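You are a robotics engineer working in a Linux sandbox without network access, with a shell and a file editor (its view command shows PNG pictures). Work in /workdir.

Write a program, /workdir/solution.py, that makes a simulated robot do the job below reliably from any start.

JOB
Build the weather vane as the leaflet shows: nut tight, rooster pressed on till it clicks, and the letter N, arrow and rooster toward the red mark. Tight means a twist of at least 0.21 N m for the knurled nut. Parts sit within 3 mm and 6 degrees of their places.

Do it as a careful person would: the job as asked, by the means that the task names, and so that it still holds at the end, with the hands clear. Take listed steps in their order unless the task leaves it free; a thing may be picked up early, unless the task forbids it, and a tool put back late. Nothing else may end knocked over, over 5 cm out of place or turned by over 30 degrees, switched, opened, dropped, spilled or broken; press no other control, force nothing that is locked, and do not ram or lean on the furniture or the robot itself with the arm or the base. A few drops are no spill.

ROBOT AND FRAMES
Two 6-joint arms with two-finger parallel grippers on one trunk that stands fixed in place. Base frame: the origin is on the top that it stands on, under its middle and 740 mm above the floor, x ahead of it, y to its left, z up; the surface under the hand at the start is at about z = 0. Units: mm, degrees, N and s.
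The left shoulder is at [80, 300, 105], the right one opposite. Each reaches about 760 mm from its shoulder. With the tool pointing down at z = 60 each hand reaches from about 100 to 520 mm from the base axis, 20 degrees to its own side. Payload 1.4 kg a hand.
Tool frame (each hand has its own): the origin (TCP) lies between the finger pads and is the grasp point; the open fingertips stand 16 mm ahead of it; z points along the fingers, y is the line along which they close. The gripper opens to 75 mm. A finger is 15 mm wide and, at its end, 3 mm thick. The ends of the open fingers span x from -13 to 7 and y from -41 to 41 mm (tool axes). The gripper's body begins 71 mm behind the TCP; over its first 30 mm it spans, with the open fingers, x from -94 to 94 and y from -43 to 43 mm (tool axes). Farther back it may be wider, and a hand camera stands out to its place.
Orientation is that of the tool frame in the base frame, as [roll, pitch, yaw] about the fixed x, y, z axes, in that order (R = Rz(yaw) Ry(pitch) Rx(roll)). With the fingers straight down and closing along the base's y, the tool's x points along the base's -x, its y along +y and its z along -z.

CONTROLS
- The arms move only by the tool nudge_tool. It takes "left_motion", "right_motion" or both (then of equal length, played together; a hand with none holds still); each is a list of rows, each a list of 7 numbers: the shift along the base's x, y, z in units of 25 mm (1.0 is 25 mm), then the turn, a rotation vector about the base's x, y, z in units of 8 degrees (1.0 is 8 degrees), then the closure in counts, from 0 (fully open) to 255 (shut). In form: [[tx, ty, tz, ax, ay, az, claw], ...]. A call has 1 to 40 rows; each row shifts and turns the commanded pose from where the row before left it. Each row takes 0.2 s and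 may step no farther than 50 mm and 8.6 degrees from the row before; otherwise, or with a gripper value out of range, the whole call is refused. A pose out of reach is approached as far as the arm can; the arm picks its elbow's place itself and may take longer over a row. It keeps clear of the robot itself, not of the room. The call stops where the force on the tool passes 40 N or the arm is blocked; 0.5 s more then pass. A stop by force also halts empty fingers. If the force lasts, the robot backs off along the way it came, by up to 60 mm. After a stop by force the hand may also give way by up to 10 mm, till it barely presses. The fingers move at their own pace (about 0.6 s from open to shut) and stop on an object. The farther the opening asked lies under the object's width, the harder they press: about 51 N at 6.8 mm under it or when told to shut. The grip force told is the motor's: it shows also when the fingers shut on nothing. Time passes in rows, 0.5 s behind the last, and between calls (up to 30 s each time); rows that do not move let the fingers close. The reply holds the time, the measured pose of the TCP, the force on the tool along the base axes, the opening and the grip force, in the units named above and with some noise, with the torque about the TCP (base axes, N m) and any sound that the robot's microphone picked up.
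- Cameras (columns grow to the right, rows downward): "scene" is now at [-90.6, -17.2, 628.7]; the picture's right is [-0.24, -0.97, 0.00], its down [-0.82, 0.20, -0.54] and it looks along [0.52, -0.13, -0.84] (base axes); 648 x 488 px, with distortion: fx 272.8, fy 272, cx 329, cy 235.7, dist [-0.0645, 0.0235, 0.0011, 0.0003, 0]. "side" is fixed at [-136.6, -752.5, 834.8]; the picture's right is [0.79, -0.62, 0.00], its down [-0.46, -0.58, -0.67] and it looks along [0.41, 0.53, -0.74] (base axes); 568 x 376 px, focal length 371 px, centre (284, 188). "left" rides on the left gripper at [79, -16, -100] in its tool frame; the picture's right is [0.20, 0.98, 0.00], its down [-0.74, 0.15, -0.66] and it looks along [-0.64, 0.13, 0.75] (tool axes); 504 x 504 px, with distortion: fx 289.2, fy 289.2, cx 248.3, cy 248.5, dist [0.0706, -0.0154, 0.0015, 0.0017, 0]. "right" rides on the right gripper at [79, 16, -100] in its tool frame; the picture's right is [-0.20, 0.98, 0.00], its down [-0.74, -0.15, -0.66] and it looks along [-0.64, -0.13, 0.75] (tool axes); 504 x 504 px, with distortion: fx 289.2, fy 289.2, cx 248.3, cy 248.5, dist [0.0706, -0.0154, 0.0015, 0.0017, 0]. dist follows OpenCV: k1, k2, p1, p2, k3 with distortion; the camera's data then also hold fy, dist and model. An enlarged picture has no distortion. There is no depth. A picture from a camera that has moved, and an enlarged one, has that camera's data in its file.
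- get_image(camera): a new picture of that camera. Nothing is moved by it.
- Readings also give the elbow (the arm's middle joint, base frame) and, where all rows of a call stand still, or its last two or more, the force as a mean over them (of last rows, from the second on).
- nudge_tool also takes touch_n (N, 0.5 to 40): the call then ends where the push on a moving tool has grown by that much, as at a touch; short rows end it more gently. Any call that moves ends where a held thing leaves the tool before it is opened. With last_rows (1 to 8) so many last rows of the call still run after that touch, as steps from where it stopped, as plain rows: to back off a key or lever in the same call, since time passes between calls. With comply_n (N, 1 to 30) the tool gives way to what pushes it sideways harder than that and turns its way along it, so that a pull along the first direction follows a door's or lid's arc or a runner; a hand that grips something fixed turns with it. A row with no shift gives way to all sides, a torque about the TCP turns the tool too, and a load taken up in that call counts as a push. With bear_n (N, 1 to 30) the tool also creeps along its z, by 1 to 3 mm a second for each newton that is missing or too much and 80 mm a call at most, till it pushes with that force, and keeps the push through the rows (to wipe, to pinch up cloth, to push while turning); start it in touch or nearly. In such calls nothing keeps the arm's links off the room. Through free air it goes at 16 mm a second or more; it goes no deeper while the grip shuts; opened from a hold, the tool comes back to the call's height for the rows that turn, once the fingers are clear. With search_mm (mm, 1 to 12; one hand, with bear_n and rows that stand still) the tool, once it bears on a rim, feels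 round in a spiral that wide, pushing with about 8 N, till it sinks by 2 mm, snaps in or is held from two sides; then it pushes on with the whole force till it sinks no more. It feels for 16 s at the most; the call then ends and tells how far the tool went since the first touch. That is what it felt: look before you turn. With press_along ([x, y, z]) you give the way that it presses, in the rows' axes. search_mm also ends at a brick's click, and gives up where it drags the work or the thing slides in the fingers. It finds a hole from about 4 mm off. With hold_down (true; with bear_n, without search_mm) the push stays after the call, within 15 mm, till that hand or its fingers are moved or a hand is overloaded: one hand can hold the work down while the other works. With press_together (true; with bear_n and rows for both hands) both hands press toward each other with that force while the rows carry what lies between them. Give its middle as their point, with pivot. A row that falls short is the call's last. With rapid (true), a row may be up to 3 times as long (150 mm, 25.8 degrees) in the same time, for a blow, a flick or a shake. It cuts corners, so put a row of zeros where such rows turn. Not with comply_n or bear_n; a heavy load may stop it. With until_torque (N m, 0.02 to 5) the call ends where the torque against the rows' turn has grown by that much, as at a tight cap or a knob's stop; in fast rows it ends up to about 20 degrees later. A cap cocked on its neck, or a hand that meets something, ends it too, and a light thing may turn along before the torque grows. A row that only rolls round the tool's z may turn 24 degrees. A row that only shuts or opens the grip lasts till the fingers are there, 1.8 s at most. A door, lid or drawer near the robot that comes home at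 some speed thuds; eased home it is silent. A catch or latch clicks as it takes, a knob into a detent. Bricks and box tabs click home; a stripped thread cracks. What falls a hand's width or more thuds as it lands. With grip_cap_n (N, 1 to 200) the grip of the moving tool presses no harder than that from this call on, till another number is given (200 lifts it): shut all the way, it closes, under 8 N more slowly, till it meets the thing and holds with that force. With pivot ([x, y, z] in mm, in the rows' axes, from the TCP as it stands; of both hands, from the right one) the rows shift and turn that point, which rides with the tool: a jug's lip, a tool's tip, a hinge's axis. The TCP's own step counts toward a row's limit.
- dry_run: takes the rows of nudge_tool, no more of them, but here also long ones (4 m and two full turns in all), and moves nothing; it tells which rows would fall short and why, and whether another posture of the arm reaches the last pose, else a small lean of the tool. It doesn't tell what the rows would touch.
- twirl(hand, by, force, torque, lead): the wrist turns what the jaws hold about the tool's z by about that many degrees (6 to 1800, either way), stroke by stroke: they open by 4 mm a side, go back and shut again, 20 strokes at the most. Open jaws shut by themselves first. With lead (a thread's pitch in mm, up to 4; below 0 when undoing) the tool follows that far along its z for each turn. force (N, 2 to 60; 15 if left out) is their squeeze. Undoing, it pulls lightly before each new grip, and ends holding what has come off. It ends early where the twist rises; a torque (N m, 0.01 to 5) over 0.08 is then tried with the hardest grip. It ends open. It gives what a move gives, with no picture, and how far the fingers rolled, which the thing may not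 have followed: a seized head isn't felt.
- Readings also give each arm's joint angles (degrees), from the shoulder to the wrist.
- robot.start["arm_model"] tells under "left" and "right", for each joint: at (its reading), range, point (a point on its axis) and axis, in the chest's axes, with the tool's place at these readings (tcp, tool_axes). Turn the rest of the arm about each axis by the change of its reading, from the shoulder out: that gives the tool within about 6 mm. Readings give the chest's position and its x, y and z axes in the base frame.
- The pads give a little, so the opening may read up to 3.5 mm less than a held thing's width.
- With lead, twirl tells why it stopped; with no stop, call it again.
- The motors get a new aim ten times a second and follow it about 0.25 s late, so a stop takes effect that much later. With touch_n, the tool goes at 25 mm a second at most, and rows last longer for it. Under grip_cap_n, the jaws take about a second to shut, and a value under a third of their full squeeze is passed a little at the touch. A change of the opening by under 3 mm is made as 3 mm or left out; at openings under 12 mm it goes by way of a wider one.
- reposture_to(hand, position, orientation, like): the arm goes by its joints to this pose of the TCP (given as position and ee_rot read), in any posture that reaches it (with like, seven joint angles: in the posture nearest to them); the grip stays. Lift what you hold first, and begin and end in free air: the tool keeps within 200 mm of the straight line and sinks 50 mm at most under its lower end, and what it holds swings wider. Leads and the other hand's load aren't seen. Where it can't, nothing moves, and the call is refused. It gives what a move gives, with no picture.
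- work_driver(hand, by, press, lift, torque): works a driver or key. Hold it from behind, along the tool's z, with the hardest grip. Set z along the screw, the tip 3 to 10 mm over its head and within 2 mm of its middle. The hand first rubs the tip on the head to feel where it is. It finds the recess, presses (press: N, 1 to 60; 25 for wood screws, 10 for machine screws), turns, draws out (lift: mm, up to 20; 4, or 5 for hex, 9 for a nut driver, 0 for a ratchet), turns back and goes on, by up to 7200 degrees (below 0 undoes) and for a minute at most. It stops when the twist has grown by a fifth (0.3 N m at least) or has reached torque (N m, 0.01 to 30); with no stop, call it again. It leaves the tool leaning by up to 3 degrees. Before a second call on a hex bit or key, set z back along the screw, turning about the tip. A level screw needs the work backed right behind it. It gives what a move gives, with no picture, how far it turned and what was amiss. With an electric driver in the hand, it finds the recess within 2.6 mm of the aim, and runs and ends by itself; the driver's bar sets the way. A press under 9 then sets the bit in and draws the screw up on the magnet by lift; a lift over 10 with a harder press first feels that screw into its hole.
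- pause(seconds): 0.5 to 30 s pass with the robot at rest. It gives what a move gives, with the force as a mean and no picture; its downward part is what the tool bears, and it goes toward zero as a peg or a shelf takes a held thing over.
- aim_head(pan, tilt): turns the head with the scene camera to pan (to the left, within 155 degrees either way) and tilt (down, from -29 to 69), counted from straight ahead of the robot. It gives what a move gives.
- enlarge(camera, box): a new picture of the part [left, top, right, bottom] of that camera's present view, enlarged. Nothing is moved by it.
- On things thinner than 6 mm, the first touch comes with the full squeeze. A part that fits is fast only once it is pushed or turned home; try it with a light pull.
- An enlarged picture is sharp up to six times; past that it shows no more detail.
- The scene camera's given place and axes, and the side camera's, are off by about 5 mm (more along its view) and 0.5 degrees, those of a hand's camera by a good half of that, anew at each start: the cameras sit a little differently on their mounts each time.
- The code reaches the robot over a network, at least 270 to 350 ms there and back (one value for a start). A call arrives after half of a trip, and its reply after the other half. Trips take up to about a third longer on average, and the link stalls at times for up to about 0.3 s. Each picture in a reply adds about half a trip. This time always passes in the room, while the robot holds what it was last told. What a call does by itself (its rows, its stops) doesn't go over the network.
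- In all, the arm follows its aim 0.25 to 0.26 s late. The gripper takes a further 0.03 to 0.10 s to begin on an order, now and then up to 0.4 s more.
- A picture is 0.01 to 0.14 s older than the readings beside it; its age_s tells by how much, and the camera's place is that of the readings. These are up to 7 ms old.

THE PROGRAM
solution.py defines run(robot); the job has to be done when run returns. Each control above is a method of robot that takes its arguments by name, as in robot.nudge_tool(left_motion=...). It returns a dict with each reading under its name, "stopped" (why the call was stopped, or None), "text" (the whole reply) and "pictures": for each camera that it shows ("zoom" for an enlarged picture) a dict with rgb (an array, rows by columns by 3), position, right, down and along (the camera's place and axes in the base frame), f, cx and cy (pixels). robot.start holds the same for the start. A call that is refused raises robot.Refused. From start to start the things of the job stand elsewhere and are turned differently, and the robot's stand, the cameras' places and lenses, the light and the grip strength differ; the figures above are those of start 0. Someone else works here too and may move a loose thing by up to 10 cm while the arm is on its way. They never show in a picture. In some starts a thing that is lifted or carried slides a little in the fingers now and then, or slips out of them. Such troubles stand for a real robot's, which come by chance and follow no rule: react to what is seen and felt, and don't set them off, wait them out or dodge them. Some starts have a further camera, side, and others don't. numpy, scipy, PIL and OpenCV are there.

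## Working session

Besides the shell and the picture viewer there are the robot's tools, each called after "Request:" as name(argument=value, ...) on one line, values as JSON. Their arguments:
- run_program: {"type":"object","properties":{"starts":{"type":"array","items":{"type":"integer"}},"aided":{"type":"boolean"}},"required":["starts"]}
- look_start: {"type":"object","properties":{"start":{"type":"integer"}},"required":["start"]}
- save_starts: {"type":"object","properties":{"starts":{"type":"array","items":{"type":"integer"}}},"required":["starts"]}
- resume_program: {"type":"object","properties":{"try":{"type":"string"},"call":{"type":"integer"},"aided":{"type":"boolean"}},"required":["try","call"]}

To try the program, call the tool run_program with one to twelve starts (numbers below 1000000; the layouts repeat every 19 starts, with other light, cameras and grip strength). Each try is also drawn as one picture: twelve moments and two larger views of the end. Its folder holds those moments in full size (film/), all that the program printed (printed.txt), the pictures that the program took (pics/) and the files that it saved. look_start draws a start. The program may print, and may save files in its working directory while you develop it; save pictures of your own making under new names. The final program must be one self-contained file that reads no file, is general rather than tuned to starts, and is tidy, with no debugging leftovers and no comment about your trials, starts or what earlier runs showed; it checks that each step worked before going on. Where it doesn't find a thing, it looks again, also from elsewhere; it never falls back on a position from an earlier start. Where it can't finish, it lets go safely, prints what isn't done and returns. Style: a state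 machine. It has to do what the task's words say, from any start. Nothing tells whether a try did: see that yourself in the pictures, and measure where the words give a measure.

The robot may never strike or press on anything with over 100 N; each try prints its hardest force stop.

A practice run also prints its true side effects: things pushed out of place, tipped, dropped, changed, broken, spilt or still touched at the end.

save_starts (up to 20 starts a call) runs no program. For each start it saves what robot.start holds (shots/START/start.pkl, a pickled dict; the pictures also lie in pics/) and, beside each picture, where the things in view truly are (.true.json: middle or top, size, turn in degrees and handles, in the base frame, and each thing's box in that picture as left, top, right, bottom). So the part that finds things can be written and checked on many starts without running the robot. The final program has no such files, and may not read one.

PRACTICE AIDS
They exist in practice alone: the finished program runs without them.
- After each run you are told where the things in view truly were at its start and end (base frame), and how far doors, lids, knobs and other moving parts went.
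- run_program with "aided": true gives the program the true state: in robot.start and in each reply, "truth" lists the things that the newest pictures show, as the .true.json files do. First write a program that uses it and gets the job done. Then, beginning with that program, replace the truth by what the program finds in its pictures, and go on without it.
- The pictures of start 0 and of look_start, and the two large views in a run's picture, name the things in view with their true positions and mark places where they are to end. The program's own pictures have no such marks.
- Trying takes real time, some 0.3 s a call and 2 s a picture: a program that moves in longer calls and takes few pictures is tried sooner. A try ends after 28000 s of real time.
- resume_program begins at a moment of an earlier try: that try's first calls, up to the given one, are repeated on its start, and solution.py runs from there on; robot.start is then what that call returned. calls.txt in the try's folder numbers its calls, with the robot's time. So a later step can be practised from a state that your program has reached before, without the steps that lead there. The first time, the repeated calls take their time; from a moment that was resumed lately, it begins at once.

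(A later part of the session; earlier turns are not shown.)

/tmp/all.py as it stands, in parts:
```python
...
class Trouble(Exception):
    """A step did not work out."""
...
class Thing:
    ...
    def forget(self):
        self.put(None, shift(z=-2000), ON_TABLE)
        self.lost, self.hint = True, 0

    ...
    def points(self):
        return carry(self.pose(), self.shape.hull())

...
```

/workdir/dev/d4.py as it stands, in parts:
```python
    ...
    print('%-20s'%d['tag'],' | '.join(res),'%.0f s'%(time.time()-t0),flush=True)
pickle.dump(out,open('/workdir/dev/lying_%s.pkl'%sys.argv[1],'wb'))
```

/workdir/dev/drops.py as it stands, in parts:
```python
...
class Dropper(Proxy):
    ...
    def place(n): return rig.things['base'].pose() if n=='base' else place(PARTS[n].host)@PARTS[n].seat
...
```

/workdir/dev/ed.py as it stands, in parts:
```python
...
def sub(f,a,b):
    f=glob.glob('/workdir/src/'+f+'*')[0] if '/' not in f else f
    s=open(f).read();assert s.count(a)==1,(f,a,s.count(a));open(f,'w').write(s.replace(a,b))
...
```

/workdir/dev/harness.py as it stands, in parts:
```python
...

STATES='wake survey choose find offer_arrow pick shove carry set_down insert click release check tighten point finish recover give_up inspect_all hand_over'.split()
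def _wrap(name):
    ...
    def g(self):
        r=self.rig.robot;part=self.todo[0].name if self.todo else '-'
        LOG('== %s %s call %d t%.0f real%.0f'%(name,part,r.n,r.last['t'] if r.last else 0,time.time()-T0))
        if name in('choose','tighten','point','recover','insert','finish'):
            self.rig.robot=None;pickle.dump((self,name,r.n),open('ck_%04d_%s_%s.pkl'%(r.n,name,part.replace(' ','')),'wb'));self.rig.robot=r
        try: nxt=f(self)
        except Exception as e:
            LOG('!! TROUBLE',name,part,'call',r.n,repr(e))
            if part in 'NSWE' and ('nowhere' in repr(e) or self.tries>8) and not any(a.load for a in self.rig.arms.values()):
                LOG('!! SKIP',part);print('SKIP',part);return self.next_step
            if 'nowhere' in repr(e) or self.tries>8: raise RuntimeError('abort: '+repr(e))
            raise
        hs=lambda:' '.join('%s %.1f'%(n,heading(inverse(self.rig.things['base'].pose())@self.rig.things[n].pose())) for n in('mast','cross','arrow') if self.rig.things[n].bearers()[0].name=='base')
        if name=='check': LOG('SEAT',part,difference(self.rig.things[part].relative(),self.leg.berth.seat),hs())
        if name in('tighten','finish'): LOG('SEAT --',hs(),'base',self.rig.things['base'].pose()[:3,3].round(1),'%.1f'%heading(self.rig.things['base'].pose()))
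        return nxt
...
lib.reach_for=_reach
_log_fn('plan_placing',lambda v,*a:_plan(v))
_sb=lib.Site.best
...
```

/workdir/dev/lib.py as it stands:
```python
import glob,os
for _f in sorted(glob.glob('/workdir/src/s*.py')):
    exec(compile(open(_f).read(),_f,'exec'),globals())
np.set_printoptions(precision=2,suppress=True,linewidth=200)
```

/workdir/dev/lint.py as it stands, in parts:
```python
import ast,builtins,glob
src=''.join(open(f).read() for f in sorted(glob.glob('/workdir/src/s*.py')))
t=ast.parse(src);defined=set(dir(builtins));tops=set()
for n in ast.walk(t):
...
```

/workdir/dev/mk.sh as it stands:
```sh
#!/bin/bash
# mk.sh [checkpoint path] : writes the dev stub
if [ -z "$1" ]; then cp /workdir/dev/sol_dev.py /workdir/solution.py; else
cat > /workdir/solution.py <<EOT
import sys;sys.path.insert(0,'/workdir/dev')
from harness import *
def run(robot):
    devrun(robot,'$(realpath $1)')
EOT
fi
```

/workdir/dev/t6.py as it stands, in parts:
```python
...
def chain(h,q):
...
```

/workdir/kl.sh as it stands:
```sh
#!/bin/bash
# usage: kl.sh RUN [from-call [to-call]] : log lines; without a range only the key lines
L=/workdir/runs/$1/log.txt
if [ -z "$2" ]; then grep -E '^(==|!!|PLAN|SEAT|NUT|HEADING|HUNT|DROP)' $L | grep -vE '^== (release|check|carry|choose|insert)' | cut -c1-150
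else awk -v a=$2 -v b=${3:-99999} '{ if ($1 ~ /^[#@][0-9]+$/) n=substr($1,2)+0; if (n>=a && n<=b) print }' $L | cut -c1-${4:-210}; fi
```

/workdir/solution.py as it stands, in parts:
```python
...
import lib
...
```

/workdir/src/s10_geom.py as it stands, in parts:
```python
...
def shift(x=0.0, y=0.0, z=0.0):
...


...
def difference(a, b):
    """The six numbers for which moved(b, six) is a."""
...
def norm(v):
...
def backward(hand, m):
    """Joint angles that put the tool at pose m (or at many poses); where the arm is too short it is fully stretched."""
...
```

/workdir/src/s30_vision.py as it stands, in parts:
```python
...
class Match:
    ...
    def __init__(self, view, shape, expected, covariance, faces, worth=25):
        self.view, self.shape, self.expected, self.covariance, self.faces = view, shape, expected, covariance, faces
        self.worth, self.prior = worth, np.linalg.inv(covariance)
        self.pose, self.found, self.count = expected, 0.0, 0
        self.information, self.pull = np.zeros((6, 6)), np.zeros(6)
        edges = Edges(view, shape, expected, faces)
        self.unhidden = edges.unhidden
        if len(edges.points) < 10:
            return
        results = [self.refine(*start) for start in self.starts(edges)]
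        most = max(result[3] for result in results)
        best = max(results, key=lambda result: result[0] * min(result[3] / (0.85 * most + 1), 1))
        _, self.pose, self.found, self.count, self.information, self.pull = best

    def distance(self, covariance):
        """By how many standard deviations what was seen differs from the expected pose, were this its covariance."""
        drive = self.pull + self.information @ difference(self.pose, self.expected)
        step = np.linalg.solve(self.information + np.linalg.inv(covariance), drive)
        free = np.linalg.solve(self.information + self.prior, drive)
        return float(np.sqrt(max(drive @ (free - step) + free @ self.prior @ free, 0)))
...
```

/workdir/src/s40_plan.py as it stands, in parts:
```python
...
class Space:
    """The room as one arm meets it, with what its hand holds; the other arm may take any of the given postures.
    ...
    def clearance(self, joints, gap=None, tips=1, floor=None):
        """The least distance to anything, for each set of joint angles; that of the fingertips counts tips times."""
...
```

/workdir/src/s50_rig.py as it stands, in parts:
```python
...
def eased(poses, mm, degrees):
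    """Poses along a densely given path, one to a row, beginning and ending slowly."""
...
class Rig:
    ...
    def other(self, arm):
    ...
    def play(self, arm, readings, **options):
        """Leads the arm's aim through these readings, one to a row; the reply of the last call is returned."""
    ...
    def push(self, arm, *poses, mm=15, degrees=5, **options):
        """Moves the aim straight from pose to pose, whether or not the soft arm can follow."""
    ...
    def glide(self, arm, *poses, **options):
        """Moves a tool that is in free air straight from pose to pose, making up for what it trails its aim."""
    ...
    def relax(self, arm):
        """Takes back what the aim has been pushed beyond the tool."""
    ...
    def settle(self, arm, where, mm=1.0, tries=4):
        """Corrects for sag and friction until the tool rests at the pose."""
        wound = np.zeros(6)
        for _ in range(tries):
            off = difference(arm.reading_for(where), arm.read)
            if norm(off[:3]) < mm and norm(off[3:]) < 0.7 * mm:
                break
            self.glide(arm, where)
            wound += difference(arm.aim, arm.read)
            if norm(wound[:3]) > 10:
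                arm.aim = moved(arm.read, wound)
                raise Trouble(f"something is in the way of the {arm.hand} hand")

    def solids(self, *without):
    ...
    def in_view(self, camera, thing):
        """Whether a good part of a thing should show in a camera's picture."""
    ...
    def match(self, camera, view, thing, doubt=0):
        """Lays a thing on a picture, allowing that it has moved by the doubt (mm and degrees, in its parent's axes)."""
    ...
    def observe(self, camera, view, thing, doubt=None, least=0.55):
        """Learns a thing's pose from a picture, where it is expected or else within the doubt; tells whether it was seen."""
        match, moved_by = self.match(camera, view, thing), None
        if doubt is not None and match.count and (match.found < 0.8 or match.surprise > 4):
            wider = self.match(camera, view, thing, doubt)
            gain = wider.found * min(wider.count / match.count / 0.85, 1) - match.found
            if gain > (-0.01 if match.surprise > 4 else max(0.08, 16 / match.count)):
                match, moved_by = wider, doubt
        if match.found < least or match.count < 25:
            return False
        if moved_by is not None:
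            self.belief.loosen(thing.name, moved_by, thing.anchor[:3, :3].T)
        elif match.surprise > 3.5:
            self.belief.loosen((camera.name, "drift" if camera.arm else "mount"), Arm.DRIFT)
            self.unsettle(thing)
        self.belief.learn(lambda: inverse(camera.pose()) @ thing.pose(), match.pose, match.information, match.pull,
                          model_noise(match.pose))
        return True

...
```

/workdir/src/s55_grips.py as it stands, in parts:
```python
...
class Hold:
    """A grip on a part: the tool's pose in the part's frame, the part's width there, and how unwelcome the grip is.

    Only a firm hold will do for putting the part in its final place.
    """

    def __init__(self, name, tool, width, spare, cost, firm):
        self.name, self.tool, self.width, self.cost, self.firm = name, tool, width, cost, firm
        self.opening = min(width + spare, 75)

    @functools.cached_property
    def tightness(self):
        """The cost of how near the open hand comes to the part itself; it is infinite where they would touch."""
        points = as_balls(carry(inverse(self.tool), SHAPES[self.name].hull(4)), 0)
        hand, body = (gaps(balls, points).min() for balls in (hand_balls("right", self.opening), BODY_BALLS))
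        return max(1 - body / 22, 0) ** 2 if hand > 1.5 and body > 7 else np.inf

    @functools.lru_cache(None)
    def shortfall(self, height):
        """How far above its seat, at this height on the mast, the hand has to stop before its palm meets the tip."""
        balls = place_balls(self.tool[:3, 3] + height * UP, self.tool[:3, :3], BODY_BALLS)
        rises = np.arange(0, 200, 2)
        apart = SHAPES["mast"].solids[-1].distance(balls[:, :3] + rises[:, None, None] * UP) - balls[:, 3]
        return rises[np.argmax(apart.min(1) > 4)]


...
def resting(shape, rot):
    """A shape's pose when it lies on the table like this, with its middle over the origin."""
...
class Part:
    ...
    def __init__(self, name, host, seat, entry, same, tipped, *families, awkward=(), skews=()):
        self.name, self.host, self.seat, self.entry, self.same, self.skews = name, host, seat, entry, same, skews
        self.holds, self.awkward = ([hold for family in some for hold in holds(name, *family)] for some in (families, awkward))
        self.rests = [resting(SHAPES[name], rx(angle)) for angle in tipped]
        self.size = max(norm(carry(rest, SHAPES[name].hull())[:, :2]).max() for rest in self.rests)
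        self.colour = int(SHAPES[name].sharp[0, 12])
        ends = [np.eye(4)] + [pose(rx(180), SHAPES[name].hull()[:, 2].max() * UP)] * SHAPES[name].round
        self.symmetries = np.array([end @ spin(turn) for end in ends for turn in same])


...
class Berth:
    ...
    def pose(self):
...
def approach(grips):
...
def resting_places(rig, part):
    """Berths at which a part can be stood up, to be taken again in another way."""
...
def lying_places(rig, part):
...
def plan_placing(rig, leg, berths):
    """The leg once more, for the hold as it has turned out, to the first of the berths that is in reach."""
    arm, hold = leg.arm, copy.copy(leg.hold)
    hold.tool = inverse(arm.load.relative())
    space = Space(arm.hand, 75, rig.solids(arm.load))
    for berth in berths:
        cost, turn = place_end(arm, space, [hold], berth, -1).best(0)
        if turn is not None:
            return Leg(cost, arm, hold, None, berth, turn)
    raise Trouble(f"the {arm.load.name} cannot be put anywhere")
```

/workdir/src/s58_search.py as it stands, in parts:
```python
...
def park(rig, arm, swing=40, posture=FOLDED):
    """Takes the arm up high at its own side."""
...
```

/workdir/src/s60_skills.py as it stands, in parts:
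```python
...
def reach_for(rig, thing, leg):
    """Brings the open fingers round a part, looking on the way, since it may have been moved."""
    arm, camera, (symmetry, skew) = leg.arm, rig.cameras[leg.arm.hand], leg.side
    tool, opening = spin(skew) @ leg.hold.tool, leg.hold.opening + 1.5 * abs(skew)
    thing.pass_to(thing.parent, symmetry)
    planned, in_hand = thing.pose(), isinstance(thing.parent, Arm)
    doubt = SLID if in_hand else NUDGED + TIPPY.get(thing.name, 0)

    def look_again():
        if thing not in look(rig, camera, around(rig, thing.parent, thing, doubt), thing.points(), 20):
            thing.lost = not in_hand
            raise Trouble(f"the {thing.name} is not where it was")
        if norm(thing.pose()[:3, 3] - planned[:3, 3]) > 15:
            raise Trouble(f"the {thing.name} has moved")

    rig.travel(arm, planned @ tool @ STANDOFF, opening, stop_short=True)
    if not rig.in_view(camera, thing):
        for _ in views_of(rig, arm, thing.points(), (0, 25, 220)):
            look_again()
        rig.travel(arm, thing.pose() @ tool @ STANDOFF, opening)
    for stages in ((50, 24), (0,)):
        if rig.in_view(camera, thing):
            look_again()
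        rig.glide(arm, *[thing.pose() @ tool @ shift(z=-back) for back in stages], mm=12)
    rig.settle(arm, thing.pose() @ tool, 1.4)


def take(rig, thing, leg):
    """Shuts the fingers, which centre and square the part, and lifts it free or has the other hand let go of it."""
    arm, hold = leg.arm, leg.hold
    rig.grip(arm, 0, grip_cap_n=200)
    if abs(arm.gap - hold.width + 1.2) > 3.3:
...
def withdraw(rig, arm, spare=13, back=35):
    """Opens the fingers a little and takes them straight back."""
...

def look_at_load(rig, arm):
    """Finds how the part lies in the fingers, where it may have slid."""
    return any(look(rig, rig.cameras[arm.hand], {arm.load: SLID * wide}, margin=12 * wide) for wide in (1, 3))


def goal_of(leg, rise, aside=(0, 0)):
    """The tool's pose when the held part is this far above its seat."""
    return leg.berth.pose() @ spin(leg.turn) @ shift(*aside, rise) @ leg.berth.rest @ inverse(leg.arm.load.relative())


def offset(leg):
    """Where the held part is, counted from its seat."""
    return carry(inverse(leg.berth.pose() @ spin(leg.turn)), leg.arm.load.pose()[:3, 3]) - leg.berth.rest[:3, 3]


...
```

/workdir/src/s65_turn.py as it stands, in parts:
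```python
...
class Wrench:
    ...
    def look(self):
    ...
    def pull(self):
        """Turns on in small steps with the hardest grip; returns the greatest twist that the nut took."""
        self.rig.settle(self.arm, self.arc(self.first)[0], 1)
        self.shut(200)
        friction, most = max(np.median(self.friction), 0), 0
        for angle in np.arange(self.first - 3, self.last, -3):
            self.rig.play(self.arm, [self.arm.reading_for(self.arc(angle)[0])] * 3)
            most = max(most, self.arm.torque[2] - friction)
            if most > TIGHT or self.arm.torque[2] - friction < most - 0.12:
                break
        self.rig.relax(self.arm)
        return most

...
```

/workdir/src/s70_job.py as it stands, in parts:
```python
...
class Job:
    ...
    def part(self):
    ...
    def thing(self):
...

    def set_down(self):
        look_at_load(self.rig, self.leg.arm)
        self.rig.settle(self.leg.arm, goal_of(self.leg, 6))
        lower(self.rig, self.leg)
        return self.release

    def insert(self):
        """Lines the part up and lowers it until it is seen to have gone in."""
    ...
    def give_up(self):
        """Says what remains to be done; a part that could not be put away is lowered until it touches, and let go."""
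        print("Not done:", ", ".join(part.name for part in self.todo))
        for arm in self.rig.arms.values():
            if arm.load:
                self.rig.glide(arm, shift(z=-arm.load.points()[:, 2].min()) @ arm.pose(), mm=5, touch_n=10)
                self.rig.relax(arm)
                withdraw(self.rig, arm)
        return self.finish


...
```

```bash
cd /workdir && cp -r src src_bak5 && cat dev/ed.py && cat > /tmp/e.py <<'E'
import sys;sys.path.insert(0,'/workdir/dev')
from ed import *
# acceptance of strained matches
sub('s30','''        _, self.pose, self.found, self.count, self.information, self.pull = best
''','''        _, self.pose, self.found, self.count, self.information, self.pull = best

    def credit(self):
        """The share of edges found, less something for a pose that is far from the expected one."""
        off = difference(self.pose, self.expected)
        return self.found - np.clip(0.006 * (off @ self.prior @ off - 16), 0, 0.25)
''')
sub('s50','if match.found < least or match.count < 25:','if match.credit() < least or match.count < 25:')
sub('s50','''            self.glide(arm, where)
            wound += difference(arm.aim, arm.read)
''','''            if "out of reach" in self.glide(arm, where)["text"] and norm(difference(where, arm.pose())[:3]) > 2.5:
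                raise Trouble(f"the {arm.hand} arm does not reach")
            wound += difference(arm.aim, arm.read)
''')
sub('s55','''    Only a firm hold will do for putting the part in its final place.
    """
''','''    Only a firm hold will do for putting the part in its final place.
    """
    further = 0  # how far the fingertips are sent on before they shut, to be sure that they are down on the ground
''')
sub('s55','''        self.rests = [resting(SHAPES[name], rx(angle)) for angle in tipped]
''','''        for hold in self.awkward:
            hold.further = 4
        self.rests = [resting(SHAPES[name], rx(angle)) for angle in tipped]
''')
sub('s60','''        if rig.in_view(camera, thing):
            look_again()
        rig.glide(arm, *[thing.pose() @ tool @ shift(z=-back) for back in stages], mm=12)
    rig.settle(arm, thing.pose() @ tool, 1.4)
''','''        if rig.in_view(camera, thing):
            look_again()
        way = np.array(approach(thing.pose() @ tool))
        if Space(arm.hand, round(opening), rig.solids(thing)).clearance(backward(arm.hand, way), tips=0).min() < 0:
            raise Trouble(f"there is no room to take the {thing.name} like this")
        rig.glide(arm, *[thing.pose() @ tool @ shift(z=-back) for back in stages], mm=12)
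    rig.settle(arm, thing.pose() @ tool, 1.4)
    if leg.hold.further:
        rig.push(arm, thing.pose() @ tool, mm=3) if False else rig.play(arm, eased([arm.aim, arm.aim @ shift(z=leg.hold.further)], 3, 3))
''')
sub('s60','''        rig.push(arm, thing.pose() @ tool, mm=3) if False else rig.play(''','''        rig.play(''')
sub('s60','''def look_at_load(rig, arm):
    """Finds how the part lies in the fingers, where it may have slid."""
    return any(look(rig, rig.cameras[arm.hand], {arm.load: SLID * wide}, margin=12 * wide) for wide in (1, 3))
''','''def look_at_load(rig, arm):
    """Finds how the part lies in the fingers, where it may have slid; false if it should show and does not."""
    camera = rig.cameras[arm.hand]
    return any(look(rig, camera, {arm.load: SLID * wide}, margin=12 * wide) for wide in (1, 3)) or not rig.in_view(camera, arm.load)


def put_down(rig, arm):
    """Lowers a part until it or the hand touches something, and lets go of it."""
    lowest = min(arm.load.points()[:, 2].min(), arm.pose()[2, 3] - 10)
    rig.glide(arm, shift(z=-max(lowest, 0) - 3) @ arm.pose(), mm=3, touch_n=8)
    rig.relax(arm)
    arm.load.forget()
    withdraw(rig, arm)
''')
sub('s55','''    """The leg once more, for the hold as it has turned out, to the first of the berths that is in reach."""''',
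 '''    """The leg once more, for the hold as it has turned out, to the first of the berths that is in reach, if any is."""''')
sub('s55','''            return Leg(cost, arm, hold, None, berth, turn)
    raise Trouble(f"the {arm.load.name} cannot be put anywhere")
''','''            return Leg(cost, arm, hold, None, berth, turn)
''')
sub('s70','''        look_at_load(rig, arm)
        self.leg = plan_placing(rig, self.leg, itertools.chain(wanted, resting_places(rig, self.part), lying_places(rig, self.part)))
        park(rig, rig.other(arm))
''','''        berths = itertools.chain(wanted, resting_places(rig, self.part), lying_places(rig, self.part))
        if self.hitches > 4 or not look_at_load(rig, arm) or not (leg := plan_placing(rig, self.leg, berths)):
            return self.put_down
        self.leg = leg
        park(rig, rig.other(arm))
''')
sub('s70','''    def set_down(self):
''','''    def put_down(self):
        """A part that hangs askew, or that this hold takes nowhere, is put down where it is, to be taken anew."""
        self.shunned.append(self.leg)
        self.spot = self.thing.pose()[:3, 3]
        put_down(self.rig, self.leg.arm)
        return self.choose

    def set_down(self):
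''')
sub('s70','''        """Says what remains to be done; a part that could not be put away is lowered until it touches, and let go."""
        print("Not done:", ", ".join(part.name for part in self.todo))
        for arm in self.rig.arms.values():
            if arm.load:
                self.rig.glide(arm, shift(z=-arm.load.points()[:, 2].min()) @ arm.pose(), mm=5, touch_n=10)
                self.rig.relax(arm)
                withdraw(self.rig, arm)
''','''        print("Not done:", ", ".join(part.name for part in self.todo))
        for arm in self.rig.arms.values():
            if arm.load:
                put_down(self.rig, arm)
''')
E
python3 /tmp/e.py
sed -i "s/pick shove carry set_down/pick shove carry put_down set_down/; s/_log_fn('plan_placing',lambda v,\*a:_plan(v))/_log_fn('plan_placing',lambda v,*a:v and _plan(v))/; s/self.tries>8/self.tries>12/g" dev/harness.py; python3 dev/lint.py; cat src/s65_turn.py
```

```text
import glob
def sub(f,a,b):
    f=glob.glob('/workdir/src/'+f+'*')[0] if '/' not in f else f
    s=open(f).read();assert s.count(a)==1,(f,a,s.count(a));open(f,'w').write(s.replace(a,b))
def cut(f,a,z,b):
    """replace from a up to (not including) z"""
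    f=glob.glob('/workdir/src/'+f+'*')[0] if '/' not in f else f
    s=open(f).read();assert s.count(a)==1,(f,a,s.count(a));i=s.index(a);j=s.index(z,i+1) if z else len(s);open(f,'w').write(s[:i]+b+s[j:])
undefined set() unused set() lines 2897 long 11
# ---------------------------------------------------------------- tightening the nut

NUT_SEAT, NUT_PITCH = 135.7, 1.25
NUT_HOLDS = holds("nut", heights(9), [0], range(14, 54, 4), [12], 30.7, 14, 30)
TIGHT = 0.38  # N m beyond the arm's friction


def heading_on_base(rig, thing):
    return heading(inverse(rig.things["base"].pose()) @ thing.pose())


def plan_strokes(rig):
    """The arm, the hold and the ends of the longest arc through which a hand can turn the nut."""
    mast, turns = rig.things["mast"], np.arange(0, 360, 5)
    solids = rig.solids(mast, rig.things["nut"], rig.things["small ball"])
    best, most = None, 0
    for arm, hold in itertools.product(rig.arms.values(), NUT_HOLDS):
        low, high = (about(mast.pose() @ shift(z=z), turns, hold.tool) for z in (NUT_SEAT, NUT_SEAT + 8))
        clear = Space(arm.hand, round(hold.opening), solids).clearance(backward(arm.hand, low))
        good = (np.minimum(arm.room(low), arm.room(high)) > 5) & (clear > 8)
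        length = -5
        for k in range(2 * len(turns)):
            length = length + 5 if good[k % len(turns)] else -5
            if length >= 40 and (worth := min(length, 130) - 40 * hold.cost) > most:
                spare = max(length - 110, 0) / 2
                best, most = (arm, hold, 5 * k - spare, 5 * k - length + spare), worth
    if best is None:
        raise Trouble("no hand can turn the nut")
    return best


class Wrench:
    """A hand that turns the nut clockwise, stroke by stroke, from the first angle to the last."""

    def __init__(self, rig):
        self.rig, self.nut, self.mast = rig, rig.things["nut"], rig.things["mast"]
        self.arm, self.hold, self.first, self.last = plan_strokes(rig)
        self.friction = [0.05]

    def height(self):
        return self.nut.relative()[2, 3]

    def arc(self, *angles):
        return about(self.mast.pose() @ shift(z=self.height()), np.linspace(angles[0], angles[-1], 16), self.hold.tool)

    def angle(self):
        middle = (self.first + self.last) / 2
        return middle + wrap(heading(inverse(self.mast.pose()) @ self.arm.pose() @ inverse(self.hold.tool)) - middle)

    def look(self):
        self.rig.unsettle(self.mast)
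        self.nut.put(self.mast, shift(z=self.height()), (0.4, 0.4, 1.5, 1, 1, 1), MAST_TIP - NUT_SEAT)
        doubts = {self.mast: None, self.rig.things["small ball"]: None, self.nut: ASKEW}
        return self.nut in look(self.rig, self.rig.cameras[self.arm.hand], doubts, self.nut.points(), 30)

    def come(self):
        middle = (self.first + self.last) / 2
        park(self.rig, self.rig.other(self.arm))
        self.rig.travel(self.arm, self.arc(middle)[0] @ shift(z=-35), self.hold.opening)
        if not self.look():
            self.nut.lost = True
            raise Trouble("the nut is not to be seen on the mast")
        self.rig.glide(self.arm, self.arc(middle)[0], mm=10)

    def open_at(self, angle):
        self.rig.grip(self.arm, self.hold.opening)
        self.rig.glide(self.arm, *self.arc(self.angle(), angle), mm=30, degrees=8)

    def shut(self, force):
        self.rig.grip(self.arm, 0, grip_cap_n=force)
        if abs(self.arm.gap - self.hold.width + 1) > 4:
            self.rig.grip(self.arm, self.hold.opening)
            raise Trouble("the fingers missed the nut")

    def stroke(self, sink):
        """One light stroke that bears down a little; tells whether the nut resisted."""
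        self.shut(30)
        poses = [shift(z=-sink * min(k / 5, 1)) @ where for k, where in enumerate(self.arc(self.first, self.last))]
        stopped = self.rig.push(self.arm, *poses, degrees=7, until_torque=0.15)["stopped"]
        self.nut.anchor = shift(z=NUT_PITCH * (self.angle() - self.first) / 360) @ self.nut.anchor
        if not stopped:
            self.friction.append(self.arm.torque[2])
        return bool(stopped)

    def pull(self):
        """Turns on in small steps with the hardest grip; returns the greatest twist that the nut took."""
        self.rig.settle(self.arm, self.arc(self.first)[0], 1)
        self.shut(200)
        friction, most = max(np.median(self.friction), 0), 0
        for angle in np.arange(self.first - 3, self.last, -3):
            self.rig.play(self.arm, [self.arm.reading_for(self.arc(angle)[0])] * 3)
            most = max(most, self.arm.torque[2] - friction)
            if most > TIGHT or self.arm.torque[2] - friction < most - 0.12:
                break
        self.rig.relax(self.arm)
        return most

    def square_up(self):
        """Eases the whole vane back through the play of the mast in its socket, until the cross lies square to the base."""
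        rig, cross = self.rig, self.rig.things["cross"]
        doubts = {self.mast.parent: None, cross: SWUNG / 3, **dict.fromkeys(borne(rig, cross))}
        for _ in range(4):
            rig.belief.loosen("mast", SWUNG / 4)
            for camera in (head_on(rig, cross.pose()[:3, 3]), rig.cameras[self.arm.hand]):
                look(rig, camera, doubts)
            if abs(off := heading_on_base(rig, cross)) < 0.7:
                return
            rig.settle(self.arm, self.arc(self.angle())[0])
            self.shut(30)
            rig.push(self.arm, *self.arc(self.angle(), self.angle() - np.clip(off, -6, 6)), degrees=1)
            self.mast.anchor = self.mast.anchor @ spin(-off)
            rig.grip(self.arm, self.hold.opening)

    def leave(self):
        self.rig.glide(self.arm, self.arm.pose() @ shift(z=-35), mm=10)


def tighten(rig):
    wrench, pulls = Wrench(rig), [0]
    wrench.come()
    resisted = False
    for turned in np.arange(0, 12 * 360, wrench.first - wrench.last):
        wrench.open_at(wrench.first)
        if resisted or turned % 500 < wrench.first - wrench.last:
            wrench.look()
        if resisted and wrench.height() < NUT_SEAT + 1.8:
            pulls.append(wrench.pull())
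        else:
            resisted = wrench.stroke(2.5 if wrench.height() > PARTS["nut"].seat[2, 3] - 1 else 0.8)
        if tight := max(pulls) > (TIGHT if len(pulls) < 4 else 0.27):
            break
    wrench.open_at((wrench.first + wrench.last) / 2)
    wrench.square_up()
    wrench.leave()
    if not tight:
        raise Trouble("the nut does not come tight")


# ---------------------------------------------------------------- pressing the rooster on and turning the arrow

def press(rig, arm):
    """Presses the held part straight down, ever harder, until it clicks; the joints' aims lead so that it stays upright."""
    start, force = backward(arm.hand, arm.aim), 0
    lead = give(arm.hand, start, arm.load.relative()[:3, 3])
    while not rig.clicked and force < 30 and joint_room(arm.hand, start + lead * force) > -3:
        rig.play(arm, [forward(arm.hand, start + lead * (force + more)) for more in (0.75, 1.5, 1.5, 1.5)])
        force += 1.5


@functools.lru_cache
def prods(way):
    """Tool poses, in the arrow's frame, at which the shut fingertips touch one of its fins to turn it this way (1 or -1)."""
    solids = SHAPES["arrow"].solids + [solid.at(PARTS["rooster"].seat) for solid in SHAPES["rooster"].solids]
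    balls, found = hand_balls("right", 0), []
    for x, slant, tilt in grid((-88, 102), range(-90, 91, 30), (25, 35, 45, 57, 70)):
        tool = tool_pose((x, 0, 21), 90 * way * np.sign(x) + slant, tilt) @ shift(z=-14)
        tools = about(np.eye(4), -way * np.arange(0, 12, 0.2), tool)
        centres = place_balls(tools[:, :3, 3], tools[:, :3, :3], balls)[..., :3]
        apart = np.min([solid.distance(centres) for solid in solids], 0) - balls[:, 3]
        touch = np.argmax(apart.min(1) > 0)
        if touch and apart[touch, balls[:, 2] < -40].min() > 6:
            found.append(tools[touch])
    return np.array(found)


def plan_swing(rig, angle):
    """The arm and the tool poses of the push that turns the arrow farthest toward this angle."""
    arrow, way = rig.things["arrow"], np.sign(angle)
    turning = [thing for thing in rig.things.values() if arrow in thing.bearers()]
    angles = np.r_[-12 * way, -6 * way, np.linspace(0, angle, int(abs(angle) / 6) + 2)]
    where, still = arrow.pose(), rig.solids(*turning)
    rooms = [still + [solid.at(where @ spin(turn) @ inverse(where)) for thing in turning for solid in thing.solids()]
             for turn in angles[2:]]
    poses = about(where, angles, prods(way)[:, None])
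    best, most = (None, None), 0
    for arm in rig.arms.values():
        slack = np.minimum.accumulate(arm.room(poses), 1)[:, 2:]
        bounds = np.where(slack > 4, np.abs(angles[2:]) + np.minimum(slack, 20), 0)
        for k in np.argsort(-bounds.max(1)):
            if bounds[k].max() <= most:
                break
            joints, clear = backward(arm.hand, poses[k]), np.inf
            for n in np.flatnonzero(bounds[k]):
                clear = min(clear, Space(arm.hand, 0, still).clearance(joints[n + 2])[0],
                            3 * Space(arm.hand, 0, rooms[n]).clearance(joints[n])[0])
                if clear < 12:
                    break
                if n and (worth := bounds[k, n] - max(30 - clear, 0)) > most:
                    best, most = (arm, poses[k, :n + 3]), worth
    return best


def swing(rig, wanted, slack):
    """Turns the arrow on its pin until its heading on the base is the wanted one."""
    arrow = rig.things["arrow"]
    for _ in range(10):
        off = wrap(wanted - heading_on_base(rig, arrow))
        if abs(off) < slack:
            return
        arm, poses = plan_swing(rig, off)
        if arm is None:
            arm, poses = plan_swing(rig, off - 360 * np.sign(off))
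        if arm is None:
            raise Trouble("no hand reaches the arrow")
        park(rig, rig.other(arm))
        tools = inverse(arrow.pose()) @ poses
        rig.travel(arm, poses[0], 0)
        look(rig, rig.cameras[arm.hand], around(rig, arrow.parent, arrow, SWUNG), arrow.points())
        before = arrow.pose()
        rig.settle(arm, before @ tools[1], 1)
        rig.push(arm, *before @ tools[2:], mm=6, degrees=3.5)
        turned = heading(inverse(before) @ arm.pose() @ inverse(tools[2]))
        arrow.put(arrow.parent, arrow.relative() @ spin(turned), (0.5, 0.5, 0.3, 1, 1, 4), arrow.entry)
        rig.unsettle(arrow.parent)
        rig.glide(arm, about(arrow.pose(), [-10 * np.sign(turned)], inverse(arrow.pose()) @ arm.pose())[0], mm=10)
        if not confirm(rig, arrow, [rig.cameras[arm.hand]]):
            raise Trouble("the arrow is not to be seen on the mast")
    raise Trouble("the arrow does not stay at its heading")
```

```bash
cd /workdir && dev/mk.sh && cat solution.py
```

```text
import sys;sys.path.insert(0,'/workdir/dev')
from harness import *
def run(robot):
    devrun(robot)
```

Request:
run_program(starts=[96,98,99,100])

```text
start 96: the program ran to its end; ended at 1221 s after 611 calls; force stops 0; side effects: none; picture: runs/039_start96/film.png
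truly, at the start (base frame, mm): vane mast middle [368.0, 27.0, 115.0], turned -89.0 degrees; spacer sleeve middle [454.0, -526.0, 13.0], turned 82.0 degrees; large copper ball middle [286.0, -545.0, 25.0], turned -94.0 degrees; compass cross middle [388.0, -345.0, 12.0], turned 13.0 degrees; north letter middle [276.0, 136.0, 41.0], turned -89.0 degrees; east letter middle [278.0, 16.0, 41.0], turned -89.0 degrees; south letter middle [276.0, 196.0, 41.0], turned -89.0 degrees; west letter middle [277.0, 76.0, 41.0], turned -89.0 degrees; small copper ball middle [175.0, -184.0, 16.0], turned -115.0 degrees; vane arrow middle [174.0, 195.0, 23.0], turned -77.0 degrees; knurled nut middle [165.0, -302.0, 7.0], turned -73.0 degrees; copper rooster middle [366.0, 166.0, 70.0], turned -89.0 degrees; arrow stand middle [450.0, 120.0, 16.0], turned -90.0 degrees; letter holder middle [322.0, 106.0, 22.0], turned -89.0 degrees; weather vane leaflet middle [634.0, -453.0, 133.0], turned -93.0 degrees; porch watering can middle [690.0, 250.0, 151.0], turned -85.0 degrees
truly, at the end (base frame, mm): vane mast middle [340.0, -150.0, 128.0], turned -178.0 degrees; spacer sleeve middle [340.0, -150.0, 73.0], turned 148.0 degrees; large copper ball middle [340.0, -150.0, 111.0], turned -24.0 degrees; compass cross middle [340.0, -150.0, 148.0], turned -1.0 degrees; north letter middle [339.0, -235.0, 169.0], turned -91.0 degrees; east letter middle [255.0, -149.0, 169.0], turned -1.0 degrees; south letter middle [341.0, -65.0, 169.0], turned -91.0 degrees; west letter middle [425.0, -151.0, 169.0], turned 179.0 degrees; small copper ball middle [340.0, -150.0, 176.0], turned 163.0 degrees; vane arrow middle [340.0, -156.0, 229.0], turned -90.0 degrees; knurled nut middle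 [340.0, -150.0, 199.0], turned -93.0 degrees; copper rooster middle [340.0, -141.0, 296.0], turned -90.0 degrees; weather vane leaflet middle [634.0, -453.0, 133.0], turned -93.0 degrees
carry: the sleeve slipped out of the fingers
base -90.3 calls 611 real 1323

start 98: the program ran to its end; ended at 1125 s after 570 calls; force stops 0; side effects: none; picture: runs/039_start98/film.png
truly, at the start (base frame, mm): vane mast middle [279.0, 31.0, 115.0], turned -41.0 degrees; spacer sleeve middle [210.0, -169.0, 13.0], turned -178.0 degrees; large copper ball middle [688.0, -493.0, 25.0], turned -100.0 degrees; compass cross middle [571.0, -286.0, 12.0], turned 120.0 degrees; north letter middle [137.0, 35.0, 41.0], turned -41.0 degrees; east letter middle [228.0, -43.0, 41.0], turned -41.0 degrees; south letter middle [92.0, 74.0, 41.0], turned -41.0 degrees; west letter middle [182.0, -4.0, 41.0], turned -41.0 degrees; small copper ball middle [304.0, -348.0, 16.0], turned -85.0 degrees; vane arrow middle [457.0, 29.0, 23.0], turned -145.0 degrees; knurled nut middle [393.0, -574.0, 7.0], turned 8.0 degrees; copper rooster middle [174.0, 122.0, 70.0], turned -41.0 degrees; porch watering can middle [382.0, 382.0, 151.0], turned -40.0 degrees; arrow stand middle [304.0, 120.0, 16.0], turned -45.0 degrees; letter holder middle [189.0, 49.0, 22.0], turned -41.0 degrees; weather vane leaflet middle [828.0, -169.0, 133.0], turned -38.0 degrees
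truly, at the end (base frame, mm): vane mast middle [417.0, -148.0, 128.0], turned -45.0 degrees; spacer sleeve middle [417.0, -148.0, 73.0], turned -152.0 degrees; large copper ball middle [418.0, -149.0, 111.0], turned -60.0 degrees; compass cross middle [417.0, -148.0, 148.0], turned 135.0 degrees; north letter middle [477.0, -209.0, 169.0], turned -46.0 degrees; east letter middle [357.0, -208.0, 169.0], turned 45.0 degrees; south letter middle [358.0, -88.0, 169.0], turned -45.0 degrees; west letter middle [478.0, -89.0, 169.0], turned -135.0 degrees; small copper ball middle [418.0, -149.0, 176.0], turned -57.0 degrees; vane arrow middle [422.0, -152.0, 229.0], turned -45.0 degrees; knurled nut middle [417.0, -148.0, 199.0], turned 60.0 degrees; copper rooster middle [411.0, -141.0, 296.0], turned -45.0 degrees; porch watering can middle [382.0, 382.0, 151.0], turned -40.0 degrees; arrow stand middle [304.0, 120.0, 16.0], turned -45.0 degrees; letter holder middle [189.0, 49.0, 22.0], turned -41.0 degrees
base -45.4 calls 570 real 1281

start 99: the program ran to its end; ended at 1190 s after 606 calls; force stops 0; side effects: none; picture: runs/039_start99/film.png
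truly, at the start (base frame, mm): vane mast middle [311.0, -141.0, 115.0], turned -57.0 degrees; spacer sleeve middle [220.0, -764.0, 13.0], turned 177.0 degrees; large copper ball middle [260.0, -405.0, 25.0], turned 5.0 degrees; compass cross middle [370.0, -603.0, 12.0], turned 11.0 degrees; north letter middle [176.0, -97.0, 41.0], turned -57.0 degrees; east letter middle [241.0, -198.0, 41.0], turned -57.0 degrees; south letter middle [144.0, -47.0, 41.0], turned -57.0 degrees; west letter middle [209.0, -147.0, 41.0], turned -57.0 degrees; small copper ball middle [107.0, -512.0, 16.0], turned -86.0 degrees; vane arrow middle [508.0, -182.0, 23.0], turned -115.0 degrees; knurled nut middle [330.0, -807.0, 7.0], turned -126.0 degrees; copper rooster middle [236.0, -24.0, 70.0], turned -57.0 degrees; arrow stand middle [441.0, -51.0, 16.0], turned -78.0 degrees; letter holder middle [230.0, -98.0, 22.0], turned -57.0 degrees; porch watering can middle [740.0, 100.0, 151.0], turned -85.0 degrees; weather vane leaflet middle [718.0, -591.0, 133.0], turned -86.0 degrees
truly, at the end (base frame, mm): vane mast middle [390.0, -300.0, 128.0], turned -90.0 degrees; spacer sleeve middle [390.0, -300.0, 73.0], turned -104.0 degrees; large copper ball middle [390.0, -300.0, 111.0], turned 70.0 degrees; compass cross middle [390.0, -300.0, 148.0], turned 90.0 degrees; north letter middle [390.0, -385.0, 169.0], turned -92.0 degrees; east letter middle [305.0, -300.0, 169.0], turned 0.0 degrees; south letter middle [391.0, -215.0, 169.0], turned -91.0 degrees; west letter middle [475.0, -300.0, 169.0], turned 180.0 degrees; small copper ball middle [390.0, -300.0, 176.0], turned 16.0 degrees; vane arrow middle [391.0, -306.0, 229.0], turned -89.0 degrees; knurled nut middle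 [390.0, -300.0, 199.0], turned -85.0 degrees; copper rooster middle [391.0, -291.0, 296.0], turned -90.0 degrees
insert: the mast is not to be seen
base -89.3 calls 606 real 1315

start 100: the program ran to its end; ended at 1737 s after 859 calls; force stops 0; side effects: none; picture: runs/039_start100/film.png
truly, at the start (base frame, mm): vane mast middle [331.0, -62.0, 115.0], turned -98.0 degrees; spacer sleeve middle [227.0, -223.0, 13.0], turned -88.0 degrees; large copper ball middle [186.0, -587.0, 25.0], turned 31.0 degrees; compass cross middle [360.0, -498.0, 12.0], turned 100.0 degrees; north letter middle [258.0, 60.0, 41.0], turned -98.0 degrees; east letter middle [240.0, -59.0, 41.0], turned -98.0 degrees; south letter middle [266.0, 119.0, 41.0], turned -98.0 degrees; west letter middle [249.0, 1.0, 41.0], turned -98.0 degrees; small copper ball middle [275.0, -680.0, 16.0], turned -79.0 degrees; vane arrow middle [535.0, 59.0, 23.0], turned -91.0 degrees; knurled nut middle [43.0, -445.0, 7.0], turned -15.0 degrees; copper rooster middle [351.0, 76.0, 70.0], turned -98.0 degrees; arrow stand middle [450.0, 20.0, 16.0], turned -90.0 degrees; weather vane leaflet middle [668.0, -461.0, 133.0], turned -86.0 degrees; letter holder middle [298.0, 24.0, 22.0], turned -98.0 degrees; porch watering can middle [690.0, 150.0, 151.0], turned -85.0 degrees
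truly, at the end (base frame, mm): vane mast middle [340.0, -250.0, 128.0], turned -179.0 degrees; spacer sleeve middle [340.0, -250.0, 73.0], turned -161.0 degrees; large copper ball middle [340.0, -251.0, 111.0], turned 101.0 degrees; compass cross middle [340.0, -250.0, 148.0], turned 90.0 degrees; north letter middle [341.0, -335.0, 169.0], turned -90.0 degrees; east letter middle [255.0, -250.0, 169.0], turned 0.0 degrees; south letter middle [340.0, -165.0, 169.0], turned -89.0 degrees; west letter middle [425.0, -249.0, 169.0], turned -180.0 degrees; small copper ball middle [340.0, -250.0, 176.0], turned -177.0 degrees; vane arrow middle [340.0, -257.0, 229.0], turned -90.0 degrees; knurled nut middle [340.0, -250.0, 199.0], turned 45.0 degrees; copper rooster middle [340.0, -241.0, 296.0], turned -90.0 degrees
insert: something is in the way of the left hand
insert: something is in the way of the left hand
insert: something is in the way of the left hand
carry: the small ball slipped out of the fingers
base -90.8 calls 859 real 1826
```

```bash
cd /workdir && for r in 039_start99 039_start100; do ./kl.sh $r | grep -B3 -A3 '^!!' | cut -c1-130; echo; done
```

```text
== pick sleeve call 115 t168 real143
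PLAN sleeve right tilt 46 w 28 cost 3.6 turn 90 skew 0 -> mast final [ 393. -296. 60.]
PLAN sleeve right tilt 46 w 28 cost 3.4 turn 90 skew None -> mast final [ 393. -296. 60.]
!! TROUBLE insert sleeve call 146 Trouble('the mast is not to be seen')
== recover sleeve call 146 t238 real225
PLAN sleeve right tilt 46 w 28 cost 3.4 turn 90 skew None -> mast final [ 392. -296. 60.]
SEAT sleeve [-0.14 0.13 -0.35 -0. 0.17 -0. ] mast 2.5

== pick E call 337 t614 real594
PLAN E left tilt 28 w 6 cost 2.6 turn 0 skew 0 -> holder rest [326. -67. 43.]
PLAN E left tilt 28 w 6 cost 0.1 turn 0 skew None -> holder rest [325. -68. 43.]
!! TROUBLE insert E call 355 Trouble('something is in the way of the left hand')
== recover E call 355 t646 real620
PLAN E left tilt 27 w 6 cost 0.1 turn 0 skew None -> holder rest [326. -68. 43.]
!! TROUBLE insert E call 365 Trouble('something is in the way of the left hand')
== recover E call 365 t662 real636
PLAN E left tilt 27 w 6 cost 0.1 turn 0 skew None -> holder rest [326. -68. 43.]
!! TROUBLE insert E call 391 Trouble('something is in the way of the left hand')
== recover E call 391 t700 real693
== put_down E call 395 t706 real706
== find E call 399 t718 real715
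--
== pick small ball call 510 t927 real912
PLAN small ball right tilt 34 w 40 cost 0.0 turn 105 skew 0 -> mast final [ 335. -256. 161.]
PLAN small ball right tilt 34 w 40 cost 0.1 turn 90 skew None -> mast final [ 335. -256. 161.]
!! TROUBLE carry small ball call 524 Trouble('the small ball slipped out of the fingers')
== recover small ball call 524 t961 real938
== find small ball call 526 t964 real940
HUNT site call 531 2 [ 447. -457. 0.] 0.86 [ 434. -448. 33.] up [ 0.04 0.05 -1. ] yaw -121
```

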